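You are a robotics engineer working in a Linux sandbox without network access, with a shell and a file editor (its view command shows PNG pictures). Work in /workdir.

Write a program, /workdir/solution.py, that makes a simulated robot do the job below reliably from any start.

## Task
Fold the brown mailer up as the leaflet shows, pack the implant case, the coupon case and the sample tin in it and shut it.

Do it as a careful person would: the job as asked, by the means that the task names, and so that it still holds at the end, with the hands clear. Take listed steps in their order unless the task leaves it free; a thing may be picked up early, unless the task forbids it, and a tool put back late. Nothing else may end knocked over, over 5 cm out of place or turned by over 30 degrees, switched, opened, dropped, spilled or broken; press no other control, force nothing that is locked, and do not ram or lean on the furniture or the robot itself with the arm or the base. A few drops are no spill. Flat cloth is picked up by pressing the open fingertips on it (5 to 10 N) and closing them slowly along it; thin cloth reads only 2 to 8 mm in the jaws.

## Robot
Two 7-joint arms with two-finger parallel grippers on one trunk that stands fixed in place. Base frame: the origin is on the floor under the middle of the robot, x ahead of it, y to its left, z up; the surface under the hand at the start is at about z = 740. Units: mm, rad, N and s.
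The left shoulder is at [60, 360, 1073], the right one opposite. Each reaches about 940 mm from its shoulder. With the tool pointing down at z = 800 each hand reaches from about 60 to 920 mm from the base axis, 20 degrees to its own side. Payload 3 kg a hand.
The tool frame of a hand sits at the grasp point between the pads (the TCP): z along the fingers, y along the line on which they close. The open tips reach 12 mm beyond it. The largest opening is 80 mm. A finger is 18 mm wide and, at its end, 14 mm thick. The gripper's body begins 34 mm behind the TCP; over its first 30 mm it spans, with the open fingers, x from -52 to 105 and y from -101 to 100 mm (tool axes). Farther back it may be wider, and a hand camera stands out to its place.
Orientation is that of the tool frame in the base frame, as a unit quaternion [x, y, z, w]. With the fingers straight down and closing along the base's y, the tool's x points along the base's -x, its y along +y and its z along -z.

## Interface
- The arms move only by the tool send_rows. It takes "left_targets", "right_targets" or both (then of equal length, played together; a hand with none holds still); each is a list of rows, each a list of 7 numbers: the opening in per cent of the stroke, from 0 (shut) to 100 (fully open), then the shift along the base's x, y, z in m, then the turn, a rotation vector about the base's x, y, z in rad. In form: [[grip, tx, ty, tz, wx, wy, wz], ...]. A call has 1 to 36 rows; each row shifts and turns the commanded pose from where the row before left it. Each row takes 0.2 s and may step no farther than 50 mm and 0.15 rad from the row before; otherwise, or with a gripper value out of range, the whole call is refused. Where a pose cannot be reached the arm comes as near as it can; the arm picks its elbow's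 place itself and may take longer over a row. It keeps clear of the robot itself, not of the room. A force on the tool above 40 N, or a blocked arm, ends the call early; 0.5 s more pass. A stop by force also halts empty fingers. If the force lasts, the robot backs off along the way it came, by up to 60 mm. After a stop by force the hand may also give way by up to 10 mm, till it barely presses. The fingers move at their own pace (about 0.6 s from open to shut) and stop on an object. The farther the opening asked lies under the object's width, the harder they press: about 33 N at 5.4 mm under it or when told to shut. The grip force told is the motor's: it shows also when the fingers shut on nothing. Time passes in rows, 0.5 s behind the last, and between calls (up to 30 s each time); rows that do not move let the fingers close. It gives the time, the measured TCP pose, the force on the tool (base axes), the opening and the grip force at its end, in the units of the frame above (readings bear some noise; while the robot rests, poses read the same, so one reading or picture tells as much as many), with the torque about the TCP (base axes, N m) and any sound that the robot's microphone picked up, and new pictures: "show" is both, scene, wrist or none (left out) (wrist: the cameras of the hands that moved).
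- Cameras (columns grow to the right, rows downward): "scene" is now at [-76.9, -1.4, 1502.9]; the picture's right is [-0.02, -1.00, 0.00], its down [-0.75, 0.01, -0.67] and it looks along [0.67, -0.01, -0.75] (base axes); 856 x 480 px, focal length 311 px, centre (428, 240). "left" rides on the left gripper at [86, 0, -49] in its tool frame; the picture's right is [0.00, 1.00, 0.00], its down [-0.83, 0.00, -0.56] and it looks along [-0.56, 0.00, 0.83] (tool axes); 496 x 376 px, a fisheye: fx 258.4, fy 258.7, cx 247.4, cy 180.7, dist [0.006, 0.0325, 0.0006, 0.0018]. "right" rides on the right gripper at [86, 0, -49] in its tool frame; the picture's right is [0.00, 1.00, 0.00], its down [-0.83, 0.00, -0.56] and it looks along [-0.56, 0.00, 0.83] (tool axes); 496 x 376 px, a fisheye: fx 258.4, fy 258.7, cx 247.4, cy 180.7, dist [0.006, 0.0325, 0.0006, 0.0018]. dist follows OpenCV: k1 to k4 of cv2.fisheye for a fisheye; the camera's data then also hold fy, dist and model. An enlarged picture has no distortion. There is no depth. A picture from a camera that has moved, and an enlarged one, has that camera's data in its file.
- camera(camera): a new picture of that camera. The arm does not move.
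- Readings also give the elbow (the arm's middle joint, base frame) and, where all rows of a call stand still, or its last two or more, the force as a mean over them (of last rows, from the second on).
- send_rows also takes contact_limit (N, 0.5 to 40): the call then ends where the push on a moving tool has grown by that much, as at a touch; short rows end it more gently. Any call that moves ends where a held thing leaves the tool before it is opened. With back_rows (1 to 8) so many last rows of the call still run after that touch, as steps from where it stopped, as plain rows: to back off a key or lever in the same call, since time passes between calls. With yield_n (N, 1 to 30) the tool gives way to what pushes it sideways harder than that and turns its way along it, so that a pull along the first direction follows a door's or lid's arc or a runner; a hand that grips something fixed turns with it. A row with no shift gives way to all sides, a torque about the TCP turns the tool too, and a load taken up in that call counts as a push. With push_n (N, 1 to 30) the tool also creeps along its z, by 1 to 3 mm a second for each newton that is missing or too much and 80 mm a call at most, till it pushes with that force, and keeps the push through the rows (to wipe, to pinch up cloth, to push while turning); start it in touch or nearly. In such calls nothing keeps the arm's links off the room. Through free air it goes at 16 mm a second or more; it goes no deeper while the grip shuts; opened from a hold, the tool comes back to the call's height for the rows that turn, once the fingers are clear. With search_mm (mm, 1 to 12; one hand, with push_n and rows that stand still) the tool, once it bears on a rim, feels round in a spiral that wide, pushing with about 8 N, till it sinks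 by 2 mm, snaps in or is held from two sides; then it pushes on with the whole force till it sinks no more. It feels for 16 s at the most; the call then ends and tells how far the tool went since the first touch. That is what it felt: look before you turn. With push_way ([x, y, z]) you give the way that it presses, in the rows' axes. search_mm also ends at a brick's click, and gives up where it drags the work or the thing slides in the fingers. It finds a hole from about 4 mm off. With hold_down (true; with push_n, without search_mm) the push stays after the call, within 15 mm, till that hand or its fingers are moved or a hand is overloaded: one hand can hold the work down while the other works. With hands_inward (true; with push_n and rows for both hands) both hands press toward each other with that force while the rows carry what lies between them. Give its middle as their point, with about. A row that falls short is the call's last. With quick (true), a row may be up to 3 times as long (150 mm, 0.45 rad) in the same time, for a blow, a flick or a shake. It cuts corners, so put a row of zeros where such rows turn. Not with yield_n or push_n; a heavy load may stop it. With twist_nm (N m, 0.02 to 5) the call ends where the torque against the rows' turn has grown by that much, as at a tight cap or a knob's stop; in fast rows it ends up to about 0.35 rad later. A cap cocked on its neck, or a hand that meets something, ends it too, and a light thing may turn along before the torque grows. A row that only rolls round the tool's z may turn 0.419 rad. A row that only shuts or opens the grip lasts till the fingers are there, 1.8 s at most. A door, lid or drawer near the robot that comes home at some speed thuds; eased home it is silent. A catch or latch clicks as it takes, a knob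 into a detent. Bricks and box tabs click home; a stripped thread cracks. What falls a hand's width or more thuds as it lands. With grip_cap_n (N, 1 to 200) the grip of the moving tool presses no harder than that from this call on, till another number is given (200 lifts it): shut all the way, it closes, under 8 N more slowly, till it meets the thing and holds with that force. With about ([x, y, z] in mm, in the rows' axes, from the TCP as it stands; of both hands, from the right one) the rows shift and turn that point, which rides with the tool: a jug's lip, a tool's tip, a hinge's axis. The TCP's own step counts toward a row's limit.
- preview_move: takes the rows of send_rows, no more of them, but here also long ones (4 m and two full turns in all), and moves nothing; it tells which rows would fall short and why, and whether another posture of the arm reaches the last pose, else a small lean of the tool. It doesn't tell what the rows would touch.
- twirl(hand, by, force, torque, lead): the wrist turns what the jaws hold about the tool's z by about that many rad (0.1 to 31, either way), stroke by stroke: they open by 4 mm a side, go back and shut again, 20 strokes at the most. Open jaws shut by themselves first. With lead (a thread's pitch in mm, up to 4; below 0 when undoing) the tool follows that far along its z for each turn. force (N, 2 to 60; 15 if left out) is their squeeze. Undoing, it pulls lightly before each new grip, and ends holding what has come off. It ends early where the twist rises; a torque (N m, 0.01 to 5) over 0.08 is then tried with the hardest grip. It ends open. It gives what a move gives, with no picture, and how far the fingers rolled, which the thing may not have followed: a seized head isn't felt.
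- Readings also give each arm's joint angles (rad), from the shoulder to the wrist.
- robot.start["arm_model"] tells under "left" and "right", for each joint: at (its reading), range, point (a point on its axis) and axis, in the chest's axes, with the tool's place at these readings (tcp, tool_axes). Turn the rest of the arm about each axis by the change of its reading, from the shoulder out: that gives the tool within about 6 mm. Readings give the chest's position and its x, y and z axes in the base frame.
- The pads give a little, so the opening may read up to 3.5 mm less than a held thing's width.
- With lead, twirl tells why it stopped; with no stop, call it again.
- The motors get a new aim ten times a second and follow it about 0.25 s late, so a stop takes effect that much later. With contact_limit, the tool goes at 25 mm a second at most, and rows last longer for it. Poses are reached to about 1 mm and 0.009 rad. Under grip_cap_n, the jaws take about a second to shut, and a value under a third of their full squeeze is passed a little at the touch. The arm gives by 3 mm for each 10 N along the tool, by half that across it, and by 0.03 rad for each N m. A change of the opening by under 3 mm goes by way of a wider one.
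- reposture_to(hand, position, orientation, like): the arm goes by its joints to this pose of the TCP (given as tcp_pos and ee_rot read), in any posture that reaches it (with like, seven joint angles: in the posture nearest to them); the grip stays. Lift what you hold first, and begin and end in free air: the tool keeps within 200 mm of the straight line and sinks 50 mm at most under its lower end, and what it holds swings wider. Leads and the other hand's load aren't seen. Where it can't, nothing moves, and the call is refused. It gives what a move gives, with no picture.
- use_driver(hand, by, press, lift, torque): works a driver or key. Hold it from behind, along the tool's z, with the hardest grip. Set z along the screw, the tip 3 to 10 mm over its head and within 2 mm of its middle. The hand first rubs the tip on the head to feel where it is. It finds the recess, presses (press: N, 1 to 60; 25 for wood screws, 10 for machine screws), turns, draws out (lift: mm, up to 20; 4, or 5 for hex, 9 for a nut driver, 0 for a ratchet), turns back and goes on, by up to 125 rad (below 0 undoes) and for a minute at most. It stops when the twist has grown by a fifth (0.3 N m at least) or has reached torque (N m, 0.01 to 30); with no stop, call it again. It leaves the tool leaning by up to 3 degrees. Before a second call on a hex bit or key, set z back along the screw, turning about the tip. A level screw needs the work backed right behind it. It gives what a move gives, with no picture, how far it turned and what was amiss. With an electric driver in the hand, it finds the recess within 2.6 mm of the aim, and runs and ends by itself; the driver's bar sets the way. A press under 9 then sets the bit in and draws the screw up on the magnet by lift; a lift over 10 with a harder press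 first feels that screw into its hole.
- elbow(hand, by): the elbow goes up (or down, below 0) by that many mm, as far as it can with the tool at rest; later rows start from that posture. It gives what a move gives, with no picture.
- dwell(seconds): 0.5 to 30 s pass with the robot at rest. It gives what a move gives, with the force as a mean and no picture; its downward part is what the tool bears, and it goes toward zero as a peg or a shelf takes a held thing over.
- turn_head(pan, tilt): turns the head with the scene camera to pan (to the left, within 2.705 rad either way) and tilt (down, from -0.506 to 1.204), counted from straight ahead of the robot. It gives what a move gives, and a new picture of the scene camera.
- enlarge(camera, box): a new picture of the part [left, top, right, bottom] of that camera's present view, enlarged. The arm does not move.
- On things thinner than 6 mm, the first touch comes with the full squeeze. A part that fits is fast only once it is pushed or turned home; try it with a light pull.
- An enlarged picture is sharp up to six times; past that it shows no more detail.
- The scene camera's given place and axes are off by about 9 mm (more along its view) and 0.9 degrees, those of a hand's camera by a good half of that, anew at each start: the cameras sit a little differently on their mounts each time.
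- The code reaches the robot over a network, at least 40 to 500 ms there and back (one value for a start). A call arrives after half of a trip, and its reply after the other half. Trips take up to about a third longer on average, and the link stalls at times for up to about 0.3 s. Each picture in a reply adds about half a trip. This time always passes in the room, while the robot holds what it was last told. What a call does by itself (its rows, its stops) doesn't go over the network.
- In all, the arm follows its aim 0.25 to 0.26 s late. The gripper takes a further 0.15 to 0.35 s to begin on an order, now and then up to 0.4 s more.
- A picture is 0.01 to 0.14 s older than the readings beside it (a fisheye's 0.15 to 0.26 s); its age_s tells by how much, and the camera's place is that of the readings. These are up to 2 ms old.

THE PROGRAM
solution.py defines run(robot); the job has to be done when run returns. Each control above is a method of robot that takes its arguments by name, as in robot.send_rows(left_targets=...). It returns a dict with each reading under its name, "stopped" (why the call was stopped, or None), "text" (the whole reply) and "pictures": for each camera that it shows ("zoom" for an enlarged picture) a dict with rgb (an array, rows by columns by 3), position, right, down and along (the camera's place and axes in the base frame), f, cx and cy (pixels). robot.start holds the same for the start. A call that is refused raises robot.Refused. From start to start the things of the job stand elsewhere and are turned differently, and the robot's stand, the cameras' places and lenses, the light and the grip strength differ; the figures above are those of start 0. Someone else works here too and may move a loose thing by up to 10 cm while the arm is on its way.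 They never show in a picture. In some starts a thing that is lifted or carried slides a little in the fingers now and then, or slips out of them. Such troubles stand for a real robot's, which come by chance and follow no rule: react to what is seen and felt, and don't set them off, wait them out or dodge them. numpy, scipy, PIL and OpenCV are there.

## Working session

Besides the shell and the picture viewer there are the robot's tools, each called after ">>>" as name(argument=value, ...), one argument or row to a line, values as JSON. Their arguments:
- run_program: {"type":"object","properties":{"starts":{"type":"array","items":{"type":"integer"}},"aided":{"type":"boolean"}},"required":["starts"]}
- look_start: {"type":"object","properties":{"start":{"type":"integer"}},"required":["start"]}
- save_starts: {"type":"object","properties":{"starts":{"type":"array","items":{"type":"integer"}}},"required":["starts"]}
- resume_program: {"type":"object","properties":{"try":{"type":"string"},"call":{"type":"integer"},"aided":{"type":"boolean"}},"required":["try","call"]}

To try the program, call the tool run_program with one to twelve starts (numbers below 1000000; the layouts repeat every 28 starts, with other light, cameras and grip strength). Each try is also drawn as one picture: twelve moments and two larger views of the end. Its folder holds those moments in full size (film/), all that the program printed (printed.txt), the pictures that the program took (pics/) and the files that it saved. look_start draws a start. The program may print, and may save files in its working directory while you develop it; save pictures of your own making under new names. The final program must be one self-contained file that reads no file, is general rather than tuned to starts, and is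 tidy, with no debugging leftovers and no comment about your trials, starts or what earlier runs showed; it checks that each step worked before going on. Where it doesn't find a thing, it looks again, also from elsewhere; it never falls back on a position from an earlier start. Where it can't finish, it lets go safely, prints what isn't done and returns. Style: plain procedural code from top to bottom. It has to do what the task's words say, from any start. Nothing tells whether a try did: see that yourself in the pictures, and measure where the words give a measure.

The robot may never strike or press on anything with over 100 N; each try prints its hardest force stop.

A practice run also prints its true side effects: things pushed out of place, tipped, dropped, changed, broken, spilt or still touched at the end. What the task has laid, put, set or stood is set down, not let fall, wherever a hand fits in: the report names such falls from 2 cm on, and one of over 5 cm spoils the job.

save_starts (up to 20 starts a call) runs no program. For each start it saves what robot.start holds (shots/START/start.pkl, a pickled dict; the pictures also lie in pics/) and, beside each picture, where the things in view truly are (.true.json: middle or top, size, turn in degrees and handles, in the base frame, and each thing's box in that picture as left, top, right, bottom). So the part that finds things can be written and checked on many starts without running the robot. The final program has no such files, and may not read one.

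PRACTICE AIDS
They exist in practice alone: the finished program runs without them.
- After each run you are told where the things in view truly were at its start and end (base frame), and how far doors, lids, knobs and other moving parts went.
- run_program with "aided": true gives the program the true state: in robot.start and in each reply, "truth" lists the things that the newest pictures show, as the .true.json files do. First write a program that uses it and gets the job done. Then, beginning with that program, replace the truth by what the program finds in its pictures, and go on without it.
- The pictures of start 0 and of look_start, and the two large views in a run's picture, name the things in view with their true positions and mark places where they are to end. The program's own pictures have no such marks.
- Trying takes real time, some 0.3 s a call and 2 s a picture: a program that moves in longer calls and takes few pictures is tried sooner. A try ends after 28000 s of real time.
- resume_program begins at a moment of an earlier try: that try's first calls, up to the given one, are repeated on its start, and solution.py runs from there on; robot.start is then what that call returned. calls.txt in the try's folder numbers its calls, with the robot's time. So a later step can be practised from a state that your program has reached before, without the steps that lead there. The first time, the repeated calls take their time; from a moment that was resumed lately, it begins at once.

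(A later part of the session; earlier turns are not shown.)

```bash
cd /workdir && ./mk hook && cat src/a_base.py
```

```text
"""Fold the brown mailer, pack the two cases and the tin in it, and shut it.

Lengths are in mm and angles in degrees. The box frame stands on the table under the middle of
the mailer's base: u to the right, v toward the lid, z up. A fold angle is 0 where the card is flat.
A pose of a hand is (position, rotation, opening in mm or None, longest step per row).
"""
import re

import cv2
import numpy as np
from scipy.optimize import least_squares
from scipy.spatial.transform import Rotation as Rot

TABLE = 740.0           # height of the table top
TIP = 12.3              # from the TCP to the fingertips
TRAVEL = 240.0          # height over the table at which a hand changes its posture
LOWEST = 28.0           # height of the fingertips when the gripper's body is just over the mailer's walls
SIDE = {'left': -1, 'right': 1}
OTHER = {'left': 'right', 'right': 'left'}
DOWN = Rot.from_quat([0, 1, 0, 0])
ITEMS = {'implant case': (82, 54, 18), 'coupon case': (66, 44, 17), 'sample tin': (52, 52, 18)}

S = {}                  # the robot, its last readings and what has been measured of the room
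BOX = {}                # the mailer: x, y, yaw and the fold angle of each panel


class Trouble(Exception):
    """A step did not come out as it should."""


def require(condition, complaint):
    if not condition:
        raise Trouble(complaint)


def vec(*values):
    return np.array(values, float)


def cos(angle):
    return np.cos(np.radians(angle))


def sin(angle):
    return np.sin(np.radians(angle))


def spin(axis, angle):
    return Rot.from_euler(axis, angle, degrees=True)


def rodrigues(axis, radians):
    x, y, z = axis
    cross = np.array([[0, -z, y], [z, 0, -x], [-y, x, 0]])
    return np.eye(3) + np.sin(radians) * cross + (1 - np.cos(radians)) * cross @ cross


# ---------------------------------------------------------------- the mailer's shape

def rectangle(u0, u1, v0, v1):
    return [(u0, v0), (u1, v0), (u1, v1), (u0, v1)]


def cut_panels():
    """Each panel of the flat blank: its parent, a point and the axis of its crease, its outline."""
    tuck = [(76.7, 220), (76.7, 262), (74, 272), (67, 279.3), (57, 282)]
    ear = [(90, 54), (137.4, 54), (137.4, 103), (113, 117), (90, 118)]
    wing = [(82, 122), (100, 125), (116, 133), (131, 146), (142.3, 163), (142.3, 192), (82, 212.5)]
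    inner = [(169.3, -48.3), (236, -45.5), (236, 45.5), (169.3, 48.3)]
    panels = {'base': (None, None, None, rectangle(-93.5, 93.5, -51.5, 51.5)),
              'front': ('base', (0, -51.5), (-1, 0), rectangle(-90, 90, -120.5, -51.5)),
              'back': ('base', (0, 51.5), (1, 0), rectangle(-90, 90, 51.5, 120.5)),
              'lid': ('back', (0, 120.5), (1, 0), rectangle(-82, 82, 120.5, 220)),
              'tuck': ('lid', (0, 220), (1, 0), tuck + [(-u, v) for u, v in tuck[::-1]])}
    for side, s in SIDE.items():
        for name, parent, crease, outline in (
                ('front ear', 'front', 90, [(u, -v) for u, v in ear]),
                ('back ear', 'back', 90, ear),
                ('wing', 'lid', 82, wing),
                ('wall', 'base', 93.5, rectangle(93.5, 162.5, -52.5, 52.5)),
                ('strip', side + ' wall', 162.5, rectangle(162.5, 169.3, -50, 50)),
                ('inner wall', side + ' strip', 169.3, inner)):
            panels[f'{side} {name}'] = parent, (s * crease, 0), (0, -s), [(s * u, v) for u, v in outline]
    return panels


PANELS = cut_panels()
FOLDS = list(PANELS)[1:]


def frames(angles):
    """For each panel, the rotation and shift that take it from the flat blank to its folded place."""
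    out = {'base': (np.eye(3), np.zeros(3))}
    for name in FOLDS:
        parent, point, axis, _ = PANELS[name]
        fold, point = rodrigues((*axis, 0), np.radians(angles.get(name, 0))), vec(*point, 1.5)
        rotation, shift = out[parent]
        out[name] = rotation @ fold, shift + rotation @ (point - fold @ point)
    return out


def on_panel(name, u, v, angles, depth=1.5):
    """Where a point of the flat blank lies in the box frame; depth 0 is the card's outer face."""
    rotation, shift = frames(angles)[name]
    return rotation @ vec(u, v, depth) + shift


def heading():
    return spin('z', BOX['yaw'])


def world(u, v, z):
    return vec(BOX['x'], BOX['y'], TABLE) + heading().apply([u, v, z])


def in_box(point):
    return heading().inv().apply(point - world(0, 0, 0))


# ---------------------------------------------------------------- the arms' postures

def read_arm_models(start):
    chest, origin = np.array(start['chest axes']).T, vec(*start['chest position'])
    S['arm'] = {}
    for hand in SIDE:
        model = start['arm_model'][hand]
        axes = np.array(model['axis']) @ chest.T
        S['arm'][hand] = {'at': vec(*model['at']), 'range': np.array(model['range']),
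                          'points': np.array(model['point']) @ chest.T + origin,
                          'axes': axes / np.linalg.norm(axes, axis=1)[:, None],
                          'tcp': chest @ model['tcp'] + origin,
                          'tool': chest @ np.array(model['tool_axes']).T}


def forward(hand, joints):
    """The joints' points and axes and the tool's place and axes at these joint angles."""
    arm = S['arm'][hand]
    rotation, shift, points, axes = np.eye(3), np.zeros(3), [], []
    for point, axis, change in zip(arm['points'], arm['axes'], joints - arm['at']):
        points.append(rotation @ point + shift)
        axes.append(rotation @ axis)
        turn = rodrigues(axis, change)
        rotation, shift = rotation @ turn, shift + rotation @ (point - turn @ point)
    return np.array(points), np.array(axes), rotation @ arm['tcp'] + shift, rotation @ arm['tool']


def inverse(hand, position, rotation, joints, swivel=None):
    """Joint angles for a pose, or None: with the elbow swung outward by swivel, else the nearest ones."""
    low, high = S['arm'][hand]['range'].T
    for _ in range(40):
        points, axes, tcp, tool_axes = forward(hand, joints)
        error = np.r_[(position - tcp) / 300, Rot.from_matrix(rotation.as_matrix() @ tool_axes.T).as_rotvec()]
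        jacobian = np.vstack([np.cross(axes, tcp - points).T / 300, axes.T])
        if swivel is not None:
            line = (points[4] - points[0]) / np.linalg.norm(points[4] - points[0])
            level = np.cross([0, 0, 1], line) / np.hypot(*line[:2])
            elbow = points[3] - points[0]
            out, up = -SIDE[hand] * level, np.cross(line, level)
            a, b = elbow @ out, elbow @ up
            swing = np.cross(axes[:3], elbow) @ (b * out - a * up) / (a * a + b * b)
            error = np.r_[error, np.radians(swivel) - np.arctan2(a, b)]
            jacobian = np.vstack([jacobian, np.r_[swing, 0, 0, 0, 0]])
        if np.abs(error).max() < 2e-3:
            return joints
        change = jacobian.T @ np.linalg.solve(jacobian @ jacobian.T + 1e-3 * np.eye(len(error)), error)
        joints = np.clip(joints + change / max(1, 4 * np.abs(change).max()), low, high)
    return None


def arm_links(hand, joints):
    """The arm from the shoulder to the gripper as rods (end, end, radius); the third is the wrist's side plate."""
    points, axes, tcp, tool_axes = forward(hand, joints)
    back, inward, halfway = -tool_axes[:, 2], SIDE[hand] * axes[5], (points[3] + points[4]) / 2
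    return [(points[1], points[3], 65), (points[3], points[4], 58), (halfway + 35 * inward, points[4] + 80 * inward, 52),
            (points[4], tcp + 207 * back, 56), (tcp + 250 * back, tcp + 135 * back, 50)]


def room_between(hand, joints):
    """How far an arm in this posture stays from the other arm."""
    mine, others = (np.array([[*point, radius] for a, b, radius in links for point in np.linspace(a, b, 8)])
                    for links in (arm_links(hand, joints), arm_links(OTHER[hand], vec(*reading(OTHER[hand], 'joint angles')))))
    return (np.linalg.norm(mine[:, None, :3] - others[:, :3], axis=2) - mine[:, 3:] - others[:, 3]).min()


def strain(hand, joints):
    """How near a posture is to the joints' ends, to a straight wrist and to the other arm."""
    if joints is None:
        return 2
    low, high = S['arm'][hand]['range'].T
    cramp = np.maximum(0, 0.6 - np.minimum(joints - low, high - joints))
    return 4 * cramp @ cramp + 2 * max(0, 0.3 - joints[5]) + max(0, 60 - room_between(hand, joints)) / 40


def postures(hand, position, rotation, later):
    """Postures that reach a pose; first those with the least strain there and in the poses that come later."""
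    found = []
    for swivel in range(-20, 60, 10):
        for tilt, roll in ((0.3, -2.4), (0.3, -0.8), (0.3, 0.8), (-0.4, -2), (-0.4, 0.4)):
            q = inverse(hand, position, rotation, vec(0.2, tilt, 0.7 * tilt, 2.0, 0, 1.0, roll), swivel)
            if q is None or any(np.abs(q - known).max() < 0.1 for _, known in found):
                continue
            chain = [q]
            for p in later:
                chain.append(None if chain[-1] is None else inverse(hand, *p[:2], chain[-1]))
            cost = ((swivel - 25) / 60) ** 2 + 0.05 * (q[0] ** 2 + q[2] ** 2 + q[4] ** 2)
            found.append((cost + max(strain(hand, joints) for joints in chain), q))
    return [q for _, q in sorted(found, key=lambda entry: entry[0])]


# ---------------------------------------------------------------- moving the hands

def call(control, **arguments):
    reply = getattr(S['robot'], control)(**arguments)
    if 'left_tcp_pos' in reply:
        S['reply'] = reply
        S['clicks'] += 'click' in reply['text']
    return reply


def reading(hand, name):
    return S['reply'][f'{hand}_{name}']


def measured(hand):
    return vec(*reading(hand, 'tcp_pos')), Rot.from_quat(reading(hand, 'ee_rot'))


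def force(hand):
    return heading().inv().apply(reading(hand, 'contact_force'))


def width(hand):
    return reading(hand, 'grip_width')


def tip_height(hand):
    position, rotation = measured(hand)
    return position[2] + rotation.apply([0, 0, TIP])[2] - TABLE


def take_aim_from_readings(hand):
    """The commanded pose is the measured one less what the arm gives under its load."""
    position, rotation = measured(hand)
    load, axis = vec(*reading(hand, 'contact_force')), rotation.apply([0, 0, 1])
    if np.linalg.norm(load) >= 2:
        position = position - 0.15 * (load + axis * (load @ axis))
    S['aim'][hand] = position, rotation


def pose(position, rotation, opening=None):
    return position, rotation, opening, 45


def here(hand, opening=None):
    return pose(*S['aim'][hand], opening)


def paced(step, *poses):
    return [(*p[:3], step) for p in poses]


def opened(p, opening):
    return p[0], p[1], opening, p[3]


def shifted(p, u=0, v=0, z=0):
    return (p[0] + heading().apply([u, v, z]), *p[1:])


def drawn_back(p, distance):
    return (p[0] - p[1].apply([0, 0, distance]), *p[1:])


def swung(p, point, axis, angle):
    """The pose turned about an axis through a point, both in the box frame."""
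    turn, centre = Rot.from_rotvec(np.radians(angle) * heading().apply(axis)), world(*point)
    return (centre + turn.apply(p[0] - centre), turn * p[1], *p[2:])


def tool(camera=-90, lean_u=0, lean_v=0):
    """Fingers down, the hand camera toward an azimuth of the box frame, the wrist leaning along u and v."""
    return heading() * spin('x', -lean_v) * spin('y', lean_u) * spin('z', camera - 180) * DOWN


def side_tool(hand, lean_out=0, lean_v=0):
    """Fingers down and closing along v, the camera on the hand's own side."""
    return tool(0 if hand == 'right' else 180, SIDE[hand] * lean_out, lean_v)


def tips_at(point, rotation, opening=None):
    """The pose that puts the middle between the fingertips at a point of the box frame."""
    return pose(world(*point) - rotation.apply([0, 0, TIP]), rotation, opening)


def pad_at(point, rotation, toward, depth, opening=80):
    """The pose in which the finger on the side `toward` touches a point, depth from its tip."""
    side = np.sign(rotation.apply([0, 1, 0]) @ heading().apply([*toward, 0]))
    return pose(world(*point) - rotation.apply([0, side * opening / 2, TIP - depth]), rotation, opening)


def clearance(p):
    """How high over the table the gripper's body stays in a pose."""
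    corners = [(x, y, -34) for x in (-25, 25) for y in (-101, 101)] + [(105, -21, -35), (105, 21, -35)]
    return (p[0] + p[1].apply(corners))[:, 2].min() - TABLE


def cut_into_rows(hand, poses):
    """Poses that lie one row apart. After a mishap a hand goes slowly wherever it could meet the mailer."""
    rows, (position, rotation) = [], S['aim'][hand]
    for goal, goal_rotation, opening, step in poses:
        if S['failures'] and goal[2] < TABLE + TRAVEL - 20:
            step = min(step, 8)
        turn = (goal_rotation * rotation.inv()).as_rotvec()
        count = int(max(np.linalg.norm(goal - position) / step, np.linalg.norm(turn) / 0.14) * 0.999) + 1
        for share in np.arange(1, count + 1) / count:
            rows.append((position + (goal - position) * share, Rot.from_rotvec(turn * share) * rotation, opening, step))
        position, rotation = goal, goal_rotation
    return rows


def send(paths, count, options):
    """Send the first rows of each hand's path in one call."""
    targets = {}
    for hand, path in paths.items():
        rows = targets[hand + '_targets'] = []
        for position, rotation, opening, _ in (path + path[-1:] * count)[:count]:
            if opening is not None:
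                S['opening'][hand] = float(np.clip(opening, 0, 80))
            last, last_rotation = S['aim'][hand]
            rows.append([S['opening'][hand] / 0.8, *((position - last) / 1000).tolist(),
                         *(rotation * last_rotation.inv()).as_rotvec().tolist()])
            S['aim'][hand] = position, rotation
    reply = call('send_rows', **targets, **options)
    for hand in paths:
        astray = np.linalg.norm(measured(hand)[0] - S['aim'][hand][0]) > 12
        if reply['stopped'] or 'push_n' in options or 'out of reach' in reply['text'] or astray:
            take_aim_from_readings(hand)
    return reply


def play(paths, **options):
    """Take one hand or both through their poses. Returns the last reply.

    The move goes on after a jolt to a hand that only holds, and after card has sprung out of the fingers.
    """
    hitches = 0
    while True:
        paths = {hand: cut_into_rows(hand, poses) for hand, poses in paths.items()}
        total = max(map(len, paths.values()))
        done = min(36, total)
        reply = send(paths, done, options)
        stop = reply['stopped'] or ''
        jolted = [hand for hand in SIDE if hand not in paths and S['holds'][hand] and f'({hand} hand)' in stop]
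        if hitches < 2 and (jolted or 'left the tool' in stop and not S['carrying']):
            for hand in jolted:
                take_aim_from_readings(hand)
                if S['press'][hand]:
                    hold_down(hand, S['press'][hand])
            row = re.search(r'in row (\d+)', stop)
            hitches, done = hitches + 1, int(row.group(1)) - 1 if row else done
        elif stop and 'contact_limit' in options:
            return reply
        elif stop:
            S['holds'] = {hand: hold and 'slack' for hand, hold in S['holds'].items()}
            raise Trouble(f'a move was stopped ({stop})')
        elif 'out of reach' in reply['text']:
            short = re.findall(r'row (\d+): [^;]*; short by ([\d.]+) mm and ([\d.]+) rad', reply['text'])
            require(short and all(float(mm) < 7 and float(rad) < 0.06 for _, mm, rad in short), 'a pose was out of reach')
            done = min(int(row) for row, _, _ in short)
        if done >= total:
            return reply
        paths = {hand: path[min(done, len(path) - 1):] for hand, path in paths.items()}


def move(hand, poses, **options):
    return play({hand: poses}, **options)


def grip(hand, opening, rows=4):
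    return move(hand, [here(hand, opening)] * rows)


def lifted(hand, height):
    """The path straight up to a height of the TCP over the table."""
    return paced(30, shifted(here(hand), z=max(0, TABLE + height - S['aim'][hand][0][2])))


def try_move(hand, poses):
    try:
        move(hand, poses)
    except Trouble:
        return False
    return True


def rise(hand):
    """Go up to the height for travelling. A cramped arm raises its elbow, and then slants ahead."""
    for slant in (0, 0, 60, 80):
        (x, y, z), rotation = S['aim'][hand]
        if z > TABLE + TRAVEL - 15:
            return
        heights = min(z + slant / 4, TABLE + TRAVEL), TABLE + TRAVEL
        if not try_move(hand, paced(30, *(pose(vec(x + slant, y, height), rotation) for height in heights))):
            raise_elbow(hand, 100)


def raise_elbow(hand, by):
    try:
        call('elbow', hand=hand, by=by)
    except S['robot'].Refused:
        pass
    take_aim_from_readings(hand)


def travel(hand, goal, aside=0, later=()):
    """Rise, go to a place over a pose in a posture that also suits the later poses, and return the path down.

    The place lies by aside toward the hand's own side, and farther if the other arm is in the way.
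    """
    if S['holds'][hand]:
        let_go(hand)
    rise(hand)
    x, y, z = goal[0]
    for offset in (aside, aside + 70):
        position, rotation = vec(x, y - SIDE[hand] * offset, max(z, TABLE + TRAVEL)), goal[1]
        for like in [{'like': q.tolist()} for q in postures(hand, position, rotation, [goal, *later])[:3]] + [{}]:
            try:
                call('reposture_to', hand=hand, position=position.tolist(), orientation=rotation.as_quat().tolist(), **like)
            except S['robot'].Refused:
                continue
            if np.linalg.norm(measured(hand)[0] - position) < 8:
                S['aim'][hand] = position, rotation
                return [here(hand, goal[2])] * 2 + paced(35, goal)
            take_aim_from_readings(hand)
    raise Trouble(f'the {hand} hand found no way to its place')


def push_down(hand, newtons, **options):
    for _ in range(4):
        move(hand, [here(hand)] * 5, push_n=newtons, push_way=[0, 0, -1], **options)
        if force(hand)[2] > 0.6 * newtons:
            return
    raise Trouble(f'the {hand} hand found nothing to press on')


def hold_down(hand, newtons, touching=False):
    if not touching:
        push_down(hand, 3)
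    push_down(hand, newtons, hold_down=True)
    S['press'][hand] = newtons


def ease(hand, newtons=1):
    S['press'][hand] = 0
    move(hand, [here(hand)] * 4, push_n=newtons, push_way=[0, 0, -1])


def let_go(hand):
    """End a press or a pinch without dragging what the fingers touch."""
    S['holds'][hand], S['press'][hand] = None, 0
    if force(hand)[2] > 4:
        ease(hand)
    if width(hand) > 1.5 and reading(hand, 'finger_force') > 5:
        grip(hand, width(hand) + 25)
    if tip_height(hand) < 110:
        try_move(hand, [shifted(here(hand), z=z) for z in (1.5, 4.5, 12.5)])


def rest(hand):
    """Put a hand where it hides nothing on the table."""
    place = vec(430, -SIDE[hand] * 400, TABLE + TRAVEL + 20)
    if np.linalg.norm(measured(hand)[0] - place) > 8:
        let_go(hand)
        travel(hand, pose(place, DOWN))


def rest_both(keep=()):
    """Take the free hand away first and then the one that holds, unless its hold is one to keep."""
    first, second = sorted(SIDE, key=lambda name: S['holds'][name] is not None)
    try:
        rest(first)
    except Trouble:
        rest(second)
        rest(first)
    if S['holds'][second] not in keep:
        rest(second)
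```

```bash
cd /workdir && sed -n 1,330p src/d_steps.py
```

```text
# ---------------------------------------------------------------- the flat blank

def measure_room():
    rest_both()
    pan, tilt = ((0, 0.9), (0.3, 0.75), (-0.3, 0.75))[S['failures']]
    find_blank(take('scene', call('turn_head', pan=pan, tilt=tilt)))
    S['scene'] = take('scene', call('turn_head', pan=0, tilt=0.9))
    pictures = calibrate()
    S['edge'] = find_edge([pictures[0], pictures[2]])
    survey()
    for name in ITEMS:
        if name not in S['items']:
            locate(name)


def box_place():
    return vec(BOX['x'], BOX['y'], BOX['yaw'])


def edge_place():
    """Where the blank lies with its front wall over the table's edge and its far end in the left hand's reach."""
    edge = S['edge']
    return vec(edge + np.interp(edge, (245, 400, 450), (78, 75, 63)), np.interp(edge, (280, 400, 450), (-10, 55, 105)), -90)


def faces_away():
    """1 or -1 where the blank is turned so far to the left or right that the hands would have to cross, else 0."""
    return np.sign(BOX['yaw'] + 90) * (abs(BOX['yaw'] + 90) > 105)


def way_to_edge():
    """The places to push the blank to, one for each hold."""
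    sideways = [vec(max(500, S['edge'] + 150), 0, -90 + 88 * faces_away())] if faces_away() else []
    return [*sideways, edge_place()]


def work_place():
    """Where both hands reach the mailer well."""
    return vec(max(490, S['edge'] + 60), 0, -90)


def ground_needed(*places):
    """The ground that the card and the fingers beside it cover on the way through these places."""
    flat = card_points({'x': 0, 'y': 0, 'yaw': 0})[::3]
    flat = np.vstack([flat, block((-170, 170), (-95, 95), (0,)), block((-270, 270), (-10, 10), (0,)),
                      block((-200, 200), range(-100, 181, 40), (0,))])
    return np.vstack([spin('z', yaw).apply(flat) + (x, y, 0) for start, end in zip(places, places[1:])
                      for x, y, yaw in np.linspace(start, end, 12)])


def corner_finger(hand, place, way, gap, height):
    """The shut fingers in the corner between an ear and a side wall of a blank at this place."""
    s, turn = SIDE[hand], spin('z', place[2])
    point = vec(*place[:2], TABLE + TIP + height) + turn.apply([s * (146.4 + gap), -s * way * (66.5 + gap), 0])
    return pose(point, turn * spin('z', -90 - 90 * s) * DOWN, 0)


def uncramped(hand, p):
    """A pose a little higher, and farther ahead where the arm has no room to go straight up or down."""
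    distance = np.linalg.norm((p[0] - S['arm'][hand]['points'][0])[:2])
    return (p[0] + (np.clip(1.4 * (360 - distance), 0, 90), 0, 20), *p[1:])


def push_blank(goal):
    """Push the blank along the table with a fingertip in two opposite corners, until one catches or rides up."""
    place = box_place() - (0, 0, 180 * faces_away())
    way = 1 if place[2] + (goal[2] - BOX['yaw']) / 2 > -90 else -1
    heights = dict.fromkeys(SIDE, 1.6)

    def skim(places, gap):
        reply = play({hand: paced(4, *(corner_finger(hand, p, way, gap, heights[hand]) for p in places)) for hand in SIDE},
                     contact_limit=15)
        for hand in SIDE:
            heights[hand] += 0.5 * (1.3 - tip_height(hand))
        return not reply['stopped'] and not any(force(hand)[2] > 2.5 and tip_height(hand) > 2.2 for hand in SIDE)

    corners = {hand: corner_finger(hand, place, way, 8, 9) for hand in SIDE}
    play({hand: travel(hand, uncramped(hand, corner)) + paced(20, corner) for hand, corner in corners.items()})
    gripping = all(skim([place], gap) for gap in (8, 8, 8, 2, 2))
    for _ in range(4):
        error = goal - box_place()
        if not gripping or np.all(np.abs(error) < (4, 12, 2.5)):
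            break
        count = int(max(np.linalg.norm(error[:2]) / 4, abs(error[2]) / 1.5)) + 1
        for steps in np.array_split(np.full((count, 3), error / count), (count + 11) // 12):
            gripping = skim(place + steps.cumsum(0), 2)
            moved = steps.sum(0) * (1 if gripping else 0.5)
            place = place + moved
            BOX.update(zip(('x', 'y', 'yaw'), box_place() + moved))
            if not gripping:
                break
        else:
            look()
    play({hand: [pose(position + rotation.apply([gap, way * gap, -z]), rotation) for gap, z in ((0, 3), (1, 7), (2, 12))]
          for hand, (position, rotation) in S['aim'].items()})
    for hand in SIDE:
        try_move(hand, paced(20, uncramped(hand, here(hand))))


def slide_to_edge():
    for _ in range(8):
        rest_both()
        look()
        if np.all(np.abs(edge_place() - box_place()) < (5.5, 15, 4)):
            return
        make_room(ground_needed(box_place(), *way_to_edge(), work_place()))
        push_blank(way_to_edge()[0])
    raise Trouble("the blank is not at the table's edge")


def start_back_wall():
    """Tip the blank over the table's edge, get a finger under its far end and bend the back crease."""
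    if BOX['back'] + BOX['lid'] > 12:
        return
    slide_to_edge()
    brink = in_box(vec(S['edge'], BOX['y'], TABLE))[1]
    lever, radius, first = brink + 111, 227.7, 7
    slope = np.interp(BOX['x'], (450, 510), (20, 16))

    def presser(lean, tilt, above=0):
        point = (10, brink - lever * cos(tilt), 3 + above - lever * sin(tilt))
        return opened(pad_at(point, tool(0, 0, -lean), (0, -1), 0, 108), 80)

    def lifter(angle, lean, depth=20):
        reach = radius - min(4, (angle - first) / 4)
        return pad_at((-42, 51.5 + reach * cos(angle), 1.5 + reach * sin(angle)), tool(180, -8, lean), (0, 1), depth)

    beyond = shifted(lifter(first, slope), v=17)
    play({'left': travel('left', shifted(lifter(first, 5), v=10, z=80), later=[beyond]) + paced(20, beyond),
          'right': travel('right', presser(16, 0, 7))})
    move('right', [presser(16, tilt) for tilt in (-4, 0, 3, 6, 9, 12, 14)])
    move('left', paced(2.5, lifter(first, slope)))
    move('right', [presser(*step) for step in ((12, 13), (8, 10), (5, 7), (2, 3), (0, 0), (-1.5, -3))])
    hold_down('right', 20, touching=True)
    S['holds']['right'] = 'front edge'
    move('left', [lifter(angle, np.interp(angle, (first, 22, 30, 65), (slope, 12, 12, 0)))
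                  for angle in (*np.arange(first + 2, 30, 2.5), *range(30, 66, 5))])
    move('left', paced(15, shifted(lifter(45, 0), v=8), *(shifted(lifter(30, 0, 0), v=12, z=z) for z in (10, 80))))
    rest('left')
    look({'back': 16, 'lid': 4})
    require(BOX['back'] + BOX['lid'] > 12, 'the back wall has not begun to rise')


# ---------------------------------------------------------------- the front and back walls

def pin_flap(hand, u, newtons, lean):
    """Hold the mailer down by the side flap that lies flat under this hand."""
    if S['holds'][hand] != ('flap', u):
        spot = tips_at((SIDE[hand] * u, 0, 8), side_tool(hand, lean), 60)
        move(hand, travel(hand, shifted(spot, z=22)) + paced(10, spot))
        hold_down(hand, newtons)
        S['holds'][hand] = ('flap', u)
        rest(OTHER[hand])
        look()


def fold_front_wall():
    """Raise the front wall by its overhanging edge and press it far enough over to make it stand."""
    pin_flap('right', 154, 25, 22)

    def pad(angle, radius, depth, off=0, lean=-22):
        point = vec(48, -51.5 - radius * cos(angle) - off * sin(angle), 1.5 + radius * sin(angle) - off * cos(angle))
        return pad_at(point, tool(180, np.interp(angle, (6, 48), (-6, -14)), lean), (0, -1), depth)

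    beyond = pad(0, 78.5, 22, lean=-12)
    move('left', travel('left', shifted(beyond, z=30), 110, [pad(0, 71, 22)]) + paced(8, beyond) + paced(4, pad(0, 71, 22)))
    move('left', [pad(angle, 71 - min(3, angle / 12), 22) for angle in range(3, 43, 3)])
    move('left', [pad(angle, 69, 20) for angle in range(48, 111, 6)] + [pad(angle, 54, 0, 1.5) for angle in range(114, 145, 6)])
    for angle in range(148, 171, 2):
        move('left', [pad(angle, 54, 0, 1.5)] * 2)
        pressed = np.linalg.norm(force('left')) > 18.5
        if pressed:
            break
    clear = shifted(pad(85, 54, 0, 1.5), z=22)
    move('left', [pad(back, 54, 0, 1.5) for back in range(angle - 10, 80, -10)] + paced(25, clear, shifted(clear, u=-110, z=30)))
    rest('left')
    look({'front': 86})
    require(pressed and BOX['front'] > 70, 'the front wall does not stand')


def raise_back_wall():
    """Swing the back wall and the lid up by the tuck flap's edge, until a hand can get astride the lid."""
    def pad(angle, radius):
        point = (15, 51.5 + radius * cos(angle), 1.5 + radius * sin(angle))
        return pad_at(point, tool(180, -5, 12 * min(1, (90 - angle) / 40)), (0, 1), np.interp(angle, (50, 100), (24, 34)))

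    pin_flap('right', 154, 25, 22)
    for top in (102, 116, 126):
        _, v, z = on_panel('tuck', 0, 282, BOX) - (0, 51.5, 1.5)
        first, radius = np.degrees(np.arctan2(z, v)), np.hypot(v, z)
        move('left', travel('left', pad(first, radius + 14), 40))
        move('left', [pad(first, radius + 8), pad(first, radius + 3)]
             + [pad(angle, radius + 0.5 - min(3, (angle - first) / 5)) for angle in np.arange(first + 3, top + 1, 4)])
        move('left', [pad(angle, 229) for angle in range(top - 6, 44, -7)] + [pad(44, 245)])
        rest('left')
        look({'back': BOX['back'] + 15, 'lid': BOX['lid'] + 3})
        if clearance(lid_corner(BOX['back'], BOX['lid'])) > 14:
            return
    raise Trouble('the back wall has not risen')


def astride(angles, point, azimuth, flip, opening=None):
    """A hand in the lid's plane, its fingertips at a point of the flat blank, its wrist toward an azimuth."""
    rotation, shift = frames(angles)['lid']
    along, closing = -vec(cos(azimuth), sin(azimuth), 0), vec(0, 0, flip)
    axes = Rot.from_matrix(rotation @ np.c_[np.cross(closing, along), closing, along])
    return tips_at(rotation @ point + shift, heading() * axes, opening)


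def lid_corner(back, lid, along=0):
    """A hand astride the lid's left corner, so many mm along from the wing toward the tuck flap."""
    return astride({'back': back, 'lid': lid}, vec(-75.6 + along * sin(140), 197.1 - along * cos(140), 1.5), 140, -1)


def pinch_lid(along=0):
    corner = lid_corner(BOX['back'], BOX['lid'], along)
    require(clearance(corner) > 5 and BOX['back'] + BOX['lid'] < 105, 'the lid is not where a hand can take it')
    move('left', travel('left', opened(shifted(drawn_back(corner, 85), u=-25), 80)) + paced(20, corner))
    grip('left', 0, 5)
    require(1.5 < width('left') < 5, 'the lid is not in the fingers')


def release_lid():
    grip('left', 48)
    move('left', paced(20, drawn_back(here('left'), 70), shifted(drawn_back(here('left'), 88), u=-15)))


def fold_back_wall():
    """Fold the back wall well over, with the lid bent away from it so that its weight is off the wall."""
    pin_flap('right', 154, 25, 22)
    pinch_lid()
    stops = np.array([(BOX['back'], BOX['lid']), (58, -26), (75, -48), (110, -80),
                      (135, -100), (144, -106), (87, -60)])
    for start, end in zip(stops, stops[1:]):
        count = int(np.abs(end - start).max() / 3.5) + 3
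        move('left', [lid_corner(*angles) for angles in np.linspace(start, end, count)[1:]])
    release_lid()
    rest('left')
    look({'back': 60, 'lid': -50})
    require(BOX['back'] > 50 and BOX['lid'] < -38, 'the back wall does not stand')


def over_front(hand, u, outer, inner, height=38, opening=None):
    """The jaws across the front wall, with the pads at these two values of v."""
    return tips_at((SIDE[hand] * u, (outer + inner) / 2, height), side_tool(hand), inner - outer if opening is None else opening)


def pinch_front(hand, u=62):
    """Hold the mailer by its front wall. On the way down the palm rights a mailer that has tipped backward."""
    if S['holds'][hand] != ('front', u):
        high, middle, low = (over_front(hand, u, -80, -8, height) for height in (110, 55, LOWEST))
        move(hand, travel(hand, high) + paced(20, middle) + paced(7, low))
        move(hand, [over_front(hand, u, -53, -50, LOWEST, opening) for opening in (32, 32, 16, 0, 0, 0, 0)])
        require(1.5 < width(hand) < 5, 'the front wall is not in the fingers')
        S['holds'][hand] = ('front', u)


def slide_to(goal):
    pinch_front('left', 35)
    rest('right')
    BOX.update(zip(('x', 'y', 'yaw'), goal))
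    move('left', paced(8, over_front('left', 35, -53, -50, LOWEST, 0)))
    rest('left')
    look()
    require(np.all(np.abs(goal - box_place()) < (15, 15, 5)), 'the mailer is not at its place')


def slide_to_work_place():
    make_room(ground_needed(box_place(), work_place()))
    slide_to(work_place())


# ---------------------------------------------------------------- the ears

def ear_fingers(hand, end, u, v, stop, height):
    """The outer finger at (u, v) sweeps an ear, while the inner one at v = stop props its wall."""
    s, angle = SIDE[hand], np.degrees(np.arcsin((v - stop) / 94))
    return tips_at((s * (u - 47 * cos(angle)), end * (v + stop) / 2, height), tool(-90 + s * end * angle), 80)


EAR_SWEEP = [(131, 80, 48, 36), (128, 60, 48, 38), (124, 38, 48, 38), (110, 22, 48, 38), (92, 20, 46, 38), (78, 28, 44, 38)]
EAR_RETREAT = [(84, 24, 38, 40), (104, 16, 34, 44), (124, 20, 30, 50)]


def sweep_ear(hand, end, stops):
    path = [ear_fingers(hand, end, *stop) for stop in stops]
    retreat = [ear_fingers(hand, end, *stop) for stop in EAR_RETREAT]
    move(hand, travel(hand, shifted(path[0], z=80)) + paced(20, path[0]))
    move(hand, paced(6, *path[1:]))
    move(hand, paced(10, *retreat) + paced(20, shifted(retreat[-1], z=76)))


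def fold_back_ear(hand):
    pin_flap(OTHER[hand], 195, 20, 6)
    sweep_ear(hand, 1, [(162, 101, 39, 50), (162, 101, 66, 34), (134, 101, 66, 34), *EAR_SWEEP, (69, 38, 44, 38)])
    rest(hand)
    look({f'{hand} back ear': 71, 'back': 56})
    require(BOX[f'{hand} back ear'] > 50, f'the {hand} back ear is not folded in')


def fold_front_ear(hand):
    """Sweep the ear in, then pinch it flat against the front wall so that it stays square."""
    pin_flap(OTHER[hand], 195, 20, 6)
    sweep_ear(hand, -1, [(131, 97, 30, 36), (131, 92, 42, 36), *EAR_SWEEP])
    move(hand, paced(20, over_front(hand, 122, -82, -28, 130), over_front(hand, 122, -82, -28)))
    move(hand, paced(6, over_front(hand, 62, -82, -28)))
    move(hand, [over_front(hand, 62, -55 - 27 * k, -48 + 20 * k) for k in (0.8, 0.6, 0.4, 0.2, 0.1)]
         + [over_front(hand, 62, -53, -46, opening=0)] * 4)
    caught = 4.2 < width(hand) < 12
    move(hand, [over_front(hand, 62, -53.5, v) for v in (-44, -44, -40, -32, -24, -16, -8, 0, 8, 8)]
         + paced(20, over_front(hand, 62, -62, 8), over_front(hand, 62, -62, 8, 130)))
    rest(hand)
    look({f'{hand} front ear': 97})
    require(caught, f'the {hand} front ear is not folded in')


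# ---------------------------------------------------------------- the side walls

def start_side_wall(hand):
    """Tilt the mailer by its front wall, get a finger under the side flap's end and swing the flap up."""
    s, holder = SIDE[hand], OTHER[hand]
    rest(hand)
    if S['holds'][holder] != ('front', 62):
        rest(holder)
        look()
    make_room([world(s * u, 0, 0) for u in range(200, 271, 10)])
    pinch_front(holder)
    held = here(holder)

    def tilted(angle):
```

```bash
cd /workdir && sed -n 331,620p src/d_steps.py; cat src/e_run.py
```

```text
        return swung(held, (-s * 93.5, 0, 0), (0, -s, 0), angle)

    def pad(angle, radius, opening=80):
        point = (s * (93.5 + radius * cos(angle)), 0, 1.5 + radius * sin(angle))
        return pad_at(point, tool(-90, s * 15 * min(1, (90 - angle) / 40)), (s, 0), 22, opening)

    move(hand, travel(hand, shifted(pad(16, 165), z=110)))
    move(holder, [tilted(angle) for angle in (2, 4, 6, 8, 10)])
    move(hand, paced(20, pad(16, 165)))
    move(hand, paced(4, pad(18, 152), pad(20, 146)))
    play({hand: [pad(angle, 145) for angle in np.linspace(22, 40, 8)], holder: [tilted(angle) for angle in np.linspace(9, 0, 8)]})
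    move(hand, [pad(angle, 143, opening) for angle, opening in np.linspace((44, 76), (85, 30), 10)])
    move(hand, [pad(angle, 143, 30) for angle in np.linspace(80, 36, 7)])
    rest(hand)
    look({f'{hand} wall': 35})
    require(BOX[f'{hand} wall'] > 25, f'the {hand} wall has not begun to rise')


def across_side(hand, inner, height, span, v, lean):
    """The jaws across a side wall, the inner pad at u = inner."""
    return tips_at((SIDE[hand] * (inner + span / 2), v, height), tool(-90, 0, lean), span)


def stand_side_wall(hand, v, lean):
    """Push the side flap upright with the inner finger's back."""
    def at(angle):
        return across_side(hand, 109.5 + 145 * cos(angle), 145 * sin(angle) - 16.5, 52, v, lean)

    first = BOX[f'{hand} wall'] - 8
    later = [at(92), across_side(hand, 50, 70, 52, v, lean)]
    move(hand, travel(hand, shifted(at(first), z=75), later=later) + paced(20, at(first)))
    move(hand, [at(angle) for angle in np.linspace(first, 92, 17)])


def roll_side_wall(hand, v, lean):
    """Bend the flap over the ears, prop the wall with the outer finger and stroke the flap's end down inside."""
    def over(angle, radius):
        return across_side(hand, 104 - radius * sin(angle) + 5 * cos(angle), 70 + radius * cos(angle) + 4 * sin(angle), 52, v, lean)

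    def down(angle, radius, outer=95.5):
        inner = 86.7 - radius * cos(angle) - 1.5 * sin(angle)
        return across_side(hand, inner, 70.5 - radius * sin(angle) + 1.5 * cos(angle), outer - inner, v, lean)

    move(hand, [over(angle, 55) for angle in range(5, 46, 7)] + [over(angle, 52) for angle in range(50, 91, 8)]
         + [down(angle, 35, 104) for angle in (0, 6, 11)])
    move(hand, [down(12, 35, outer) for outer in (100, 95.5, 95.5, 95.5)])
    move(hand, [down(angle, 36) for angle in range(18, 43, 8)] + [down(angle, 44) for angle in range(46, 65, 6)])
    ease(OTHER[hand], 2)


def latch_side_wall(hand, v, lean):
    """Squeeze the two layers together on the rise, then drag the inner one down till its tab clicks home."""
    def jaws(height, span, opening=None):
        return opened(across_side(hand, 95.2 - span, height, span, v, lean), opening or span)

    S['clicks'] = 0
    for extra in (0, 2, 4, 5, 5, 5, 5, 5):
        move(hand, [jaws(z + extra, span) for z, span in ((30, 29), (30, 26), (31, 23), (32, 20), (33.5, 17), (35, 14), (36.5, 11))]
             + [jaws(z + extra, 9, 7) for z in (38, 39, 40, 40, 40)])
        for z in (34, 30, 26, 22, 19) if width(hand) < 10.5 else ():
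            move(hand, [jaws(z + extra, 9, 7)] * 3)
            if S['clicks'] or force(hand)[2] > 24:
                break
        move(hand, [jaws(32 + extra, 9, 7)] * 2 + [jaws(32 + extra, 29)] * 3)
        if S['clicks']:
            break
    move(hand, lifted(hand, 110))
    return S['clicks'] > 0


def latched(hand):
    return {f'{hand} wall': 90, f'{hand} strip': 81, f'{hand} inner wall': 99, f'{hand} front ear': 90, f'{hand} back ear': 90}


def back_ear_grip(back):
    point = on_panel('right back ear', 121, 101.5, {'back': back, 'right back ear': 90})
    return pose(world(*point), tool(-90, 0, 96 - back))


def lock_left_wall():
    """The right hand holds the back wall up by its ear while the left hand rolls the left wall over."""
    pinch_front('left')
    ear = back_ear_grip(BOX['back'])
    move('right', travel('right', opened(shifted(ear, u=6, z=75), 48)) + paced(15, shifted(ear, u=6)))
    move('right', paced(3, opened(ear, 16)) + [opened(ear, 0)] * 4)
    require(1.5 < width('right') < 5, 'the back ear is not in the fingers')
    move('right', [back_ear_grip(back) for back in np.linspace(BOX['back'], 68, 12)])
    S['holds']['right'] = 'back ear'
    rest('left')
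    hold_down('right', 8, touching=True)
    look({'back': 66, 'right back ear': 89})
    stand_side_wall('left', -28, -10)
    held = here('right')
    move('right', [swung(held, (0, 51.5, 1.5), (1, 0, 0), angle) for angle in np.linspace(2, 23, 8)])
    hold_down('right', 12, touching=True)
    roll_side_wall('left', -28, -10)
    clicked = latch_side_wall('left', -31, -6)
    rest_both()
    look({**latched('left'), 'back': 88, 'right back ear': 80})
    require(clicked and BOX['left wall'] > 80, 'the left wall is not locked')


def press_top(hand, newtons, u, lean):
    spot = tips_at((SIDE[hand] * u, 0, 80), side_tool(hand, lean), 48)
    move(hand, travel(hand, shifted(spot, z=20)) + paced(10, spot))
    hold_down(hand, newtons)
    S['holds'][hand] = 'top'


def lock_right_wall():
    press_top('left', 10, 84, 28)
    stand_side_wall('right', 0, 0)
    roll_side_wall('right', 0, 0)
    clicked = latch_side_wall('right', 0, 0)
    rest_both()
    look(latched('right'))
    require(clicked and BOX['right wall'] > 80, 'the right wall is not locked')


def seat_side_wall(hand):
    """Press the wall's top flat, which drives the tab fully into its slot."""
    press_top(hand, 20, 80, 0)
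    height = tip_height(hand)
    rest(hand)
    look({f'{hand} strip': 94, f'{hand} inner wall': 85})
    require(68 < height < 74, f'the {hand} wall is not seated')


# ---------------------------------------------------------------- packing and shutting

def is_inside(place):
    return place is not None and np.all(np.abs(in_box(vec(*place[:2], 0))[:2]) < (70, 35))


def shows_inside(hand, name):
    """Look down into the mailer for a thing, on its floor or on the other things."""
    picture = hand_view(hand, travel(hand, tips_at((0, 45, 150), tool(-90))))
    rest(hand)
    return any(is_inside(find_item(picture, name, world(0, 0, 0)[:2], 130, floor)) for floor in (3, 21, 38))


def put_in(name, u):
    """Put a thing into the mailer at u, as low as the hand's body allows. The mailer makes way for the hand."""
    if 'mailer' in hemmed_in_by(name):
        slide_to(box_place() + (0, SIDE[hand_for(name)] * 70, 0))
    hand, rotation = pick(name, ground_needed(box_place(), box_place())), tool(-90)
    carry_low(name, world(SIDE[hand] * 270, 4, 0), BOX['yaw'] + 90)
    carry(name, paced(25, tips_at((SIDE[hand] * 215, 4, 100), rotation), tips_at((u, 4, 100), rotation)))
    carry(name, paced(15, tips_at((u, 4, 52), rotation)))
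    set_down(hand, tips_at((u, 4, LOWEST - 0.5), rotation), 10)
    require(shows_inside(hand, name), f'the {name} is not in the mailer')


def pack(name, u):
    rest_both()
    look()
    on_table = name in survey() and not is_inside(S['items'][name])
    if on_table or not shows_inside('left', name):
        put_in(name, u)
    S['packed'].append(name)


LID_TILT = 28           # the lid's tilt from upright at which its wings have entered the mailer
TUCK_SPAN = 45          # the opening that holds the tuck flap bent against the lid


def lid_at(elevation):
    return {'back': 87, 'lid': elevation - 87}


def beside_wing(hand, u, ahead, span=56, opening=None):
    """The jaws astride the upright lid from the side, the front pad this far ahead of the lid's middle."""
    s = SIDE[hand]
    return astride(lid_at(90), vec(s * u, 180.5, 1.5 + ahead - span / 2), 90 - s * 75, -s, span if opening is None else opening)


def with_lid(p, angle=LID_TILT):
    """A pose that has gone along with the upright lid as it tilts forward."""
    return swung(p, on_panel('lid', 0, 120.5, lid_at(90)), (1, 0, 0), angle)


def on_right_wall(u, z):
    """The right hand nearly level, so that its fingers bear on the wall's top outside the lid's way."""
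    return tips_at((u, -8, z), tool(180, 80), 48)


def stroke_wing(hand):
    """Stroke a wing forward and in, until it is a little past square."""
    later = [beside_wing(hand, 70, 26), with_lid(beside_wing(hand, 70, 26))] + [on_right_wall(88, 81)] * (hand == 'right')
    move(hand, travel(hand, beside_wing(hand, 175, -34), later=later) + paced(20, beside_wing(hand, 120, -34)))
    move(hand, [beside_wing(hand, 82 + 40 * cos(angle), 40 * sin(angle) - 14) for angle in range(-20, 91, 8)]
         + [beside_wing(hand, 78, 26)] * 2)
    require(abs(force(hand)[0]) < 8, f'the {hand} wing did not give')


def leave_wing(hand, u):
    """Draw the hand off sideways from the tilted lid."""
    move(hand, [with_lid(beside_wing(hand, u + out, 27)) for out in (0, 0, 6, 14, 28, 50, 80, 110)])


def fold_wings():
    """Stand the lid up, pinch the right wing flat against it, and guide the left wing into the mailer.

    The left wing is bent no more than it needs, since its spring helps to keep the lid down.
    """
    require(BOX['left wing'] < 20, 'the wings are in the way of a new hold on the lid')
    rest_both()
    look({'lid': BOX['lid'], 'right wing': BOX['right wing']})
    pinch_lid(13)
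    move('left', [lid_corner(*angles, 13) for angles in np.linspace((BOX['back'], BOX['lid']), (87, 3), 16)])
    BOX.update({'lid': -10, 'right wing': 30})
    S['holds']['left'] = 'lid'
    stroke_wing('right')
    move('right', [beside_wing('right', u, 26) for u in (73, 68, 63, 58)]
         + [beside_wing('right', 58, 1.5 + gap / 2, gap) for gap in (48, 36, 24, 16)] + [beside_wing('right', 58, 4.5, 6, 0)] * 4)
    require(4 < width('right') < 9, 'the right wing is not folded')
    BOX['right wing'] = 103
    S['holds'].update(left=None, right='lid')
    release_lid()
    BOX['left wing'] = 60
    stroke_wing('left')
    play({hand: [with_lid(here(hand), angle) for angle in np.linspace(3, LID_TILT, 10)] for hand in SIDE})
    leave_wing('left', 78)


def round_tuck(elevation, fold, lean, span=TUCK_SPAN):
    """One fingertip on the bent tuck flap and the other one behind the lid."""
    depth = (TUCK_SPAN - 3) * sin(elevation - lean) / sin(fold)
    front = on_panel('tuck', -5, 220 + depth, {**lid_at(elevation), 'tuck': fold}, 0)
    return pad_at(front, tool(180, 0, -lean), (0, -1), 0, span)


def on_lid(elevation, lean):
    return pad_at(on_panel('lid', -5, 187, lid_at(elevation), 0), tool(180, 0, -lean), (0, 1), 0, TUCK_SPAN)


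def bend_tuck():
    """Bend the tuck flap of the tilted lid forward and keep it between the left hand's fingers."""
    crease, wide = on_panel('lid', -5, 220, lid_at(90)), TUCK_SPAN + 12

    def behind(fold):
        point = crease + 44 * vec(0, cos(90 + fold), sin(90 + fold))
        return with_lid(tips_at(point + (0, wide / 2 + 14 * np.clip((95 - fold) / 15, 0, 1), 0), tool(180), wide))

    move('left', travel('left', drawn_back(behind(-25), 45), 90, [behind(90), on_lid(180, -4)]) + paced(20, behind(-25)))
    move('left', [behind(fold) for fold in range(-15, 100, 8)]
         + [round_tuck(90 + LID_TILT, fold, lean, wide) for fold, lean in ((104, 27), (104, 22), (102, 16))]
         + [round_tuck(90 + LID_TILT, *step) for step in ((98, 12, wide - 6), (94, 10), (92, 10), (92, 10))])


def tuck_in():
    """The right hand goes from the wing to hold the mailer down, and the left one leads the tuck flap in."""
    bend_tuck()
    move('right', [opened(here('right'), 56)] * 2)
    leave_wing('right', 58)
    look({**lid_at(120), 'tuck': 87, 'left wing': 87})
    move('right', paced(20, on_right_wall(140, 92)) + paced(10, on_right_wall(88, 90), on_right_wall(88, 85)))
    hold_down('right', 10)
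    S['holds']['right'] = 'top'
    move('left', [round_tuck(elevation, np.interp(elevation, (118, 136), (96, 118)), np.interp(elevation, (118, 150), (10, 20)))
                  for elevation in range(120, 151, 3)])
    move('left', [on_lid(elevation, min(19, 173 - elevation)) for elevation in range(153, 178, 3)])
    move('left', [on_lid(180, -4)] * 6)


def square_front_wall():
    """The tuck flap has pushed the front wall outward on its way in; push it back."""
    before = tips_at((-30, -88, 57), tool(180, 0, -20), 0)
    move('left', paced(5, shifted(here('left'), z=10)) + paced(15, shifted(before, z=45), before))
    move('left', paced(4, shifted(before, v=12)))
    move('left', [here('left')] * 25, push_n=4, push_way=heading().apply([0, 1, 0]).tolist())
    move('left', paced(8, before))


def lid_is_down():
    """With the hands clear of it, look from the side for card where a lid that has sprung up would be."""
    rest_both()
    look({**lid_at(179), 'tuck': 87, 'left wing': 90})
    picture = hand_view('left', travel('left', tips_at((-230, 0, 105), side_tool('left', 20), 80)))
    card = brownness(picture) > 0
    rest('left')
    shut, ajar = (silhouette(card_pixels(picture, {**BOX, **lid_at(elevation)}), card.shape) for elevation in (172, 160))
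    return card[(ajar > 0) & (cv2.dilate(shut, np.ones((3, 3), np.uint8)) == 0) & ~picture['hidden']].mean() < 0.25


def shut_lid():
    fold_wings()
    tuck_in()
    square_front_wall()
    require(lid_is_down(), 'the lid has sprung up')
# ---------------------------------------------------------------- the job

def back_off():
    """After a step that failed: set down what is carried, take the hands away and measure the mailer."""
    hand, S['carrying'] = S['carrying'], None
    if hand and width(hand) > 30:
        set_down(hand, shifted(here(hand), z=6 - tip_height(hand)), 10)
    rest_both(keep=(('flap', 154), ('flap', 195)))
    if 'edge' in S:
        look()


def attempt(task, step, *arguments):
    """Do a step, and try it again if it does not work."""
    S['task'], S['failures'] = task, 0
    while True:
        try:
            return step(*arguments)
        except Exception as trouble:
            print(f'Trying to {task}: {trouble}.')
            S['failures'] += 1
            back_off()
            require(S['failures'] < 3, str(trouble))


def run(robot):
    S.clear()
    S.update(robot=robot, reply=robot.start, aim={}, carrying=None, items={}, packed=[], clicks=0, failures=0,
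             holds=dict.fromkeys(SIDE), press=dict.fromkeys(SIDE, 0), mount={camera: np.zeros(6) for camera in ('scene', *SIDE)})
    S['bad turns'] = []
    BOX.update(dict.fromkeys(('x', 'y', 'yaw', *FOLDS), 0))
    S['opening'] = {hand: min(80, width(hand)) for hand in SIDE}
    read_arm_models(robot.start)
    for hand in SIDE:
        take_aim_from_readings(hand)
    try:
        attempt('find the blank and the things', measure_room)
        attempt("slide the blank to the table's edge", slide_to_edge)
        attempt('start the back crease', start_back_wall)
        attempt('fold the front wall', fold_front_wall)
        attempt('raise the back wall', raise_back_wall)
        attempt('fold the back wall', fold_back_wall)
        attempt('slide the mailer in from the edge', slide_to_work_place)
        for hand in SIDE:
            attempt(f'fold the {hand} back ear', fold_back_ear, hand)
            attempt(f'fold the {hand} front ear', fold_front_ear, hand)
        for hand in SIDE:
            attempt(f'start the {hand} wall', start_side_wall, hand)
        attempt('lock the left wall', lock_left_wall)
        attempt('lock the right wall', lock_right_wall)
        for hand in SIDE:
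            attempt(f'seat the {hand} wall', seat_side_wall, hand)
        attempt('pack the implant case', pack, 'implant case', -24)
        attempt('pack the coupon case', pack, 'coupon case', 29)
        attempt('pack the sample tin', pack, 'sample tin', -18)
        attempt('shut the lid', shut_lid)
        print('The mailer is folded, packed and shut.')
    except Exception as trouble:
        print(f"Not done: I could not {S['task']} ({trouble}), nor do the steps after it.")
        try:
            rest_both()
        except (Trouble, robot.Refused):
            print('A hand could not be taken clear.')
```

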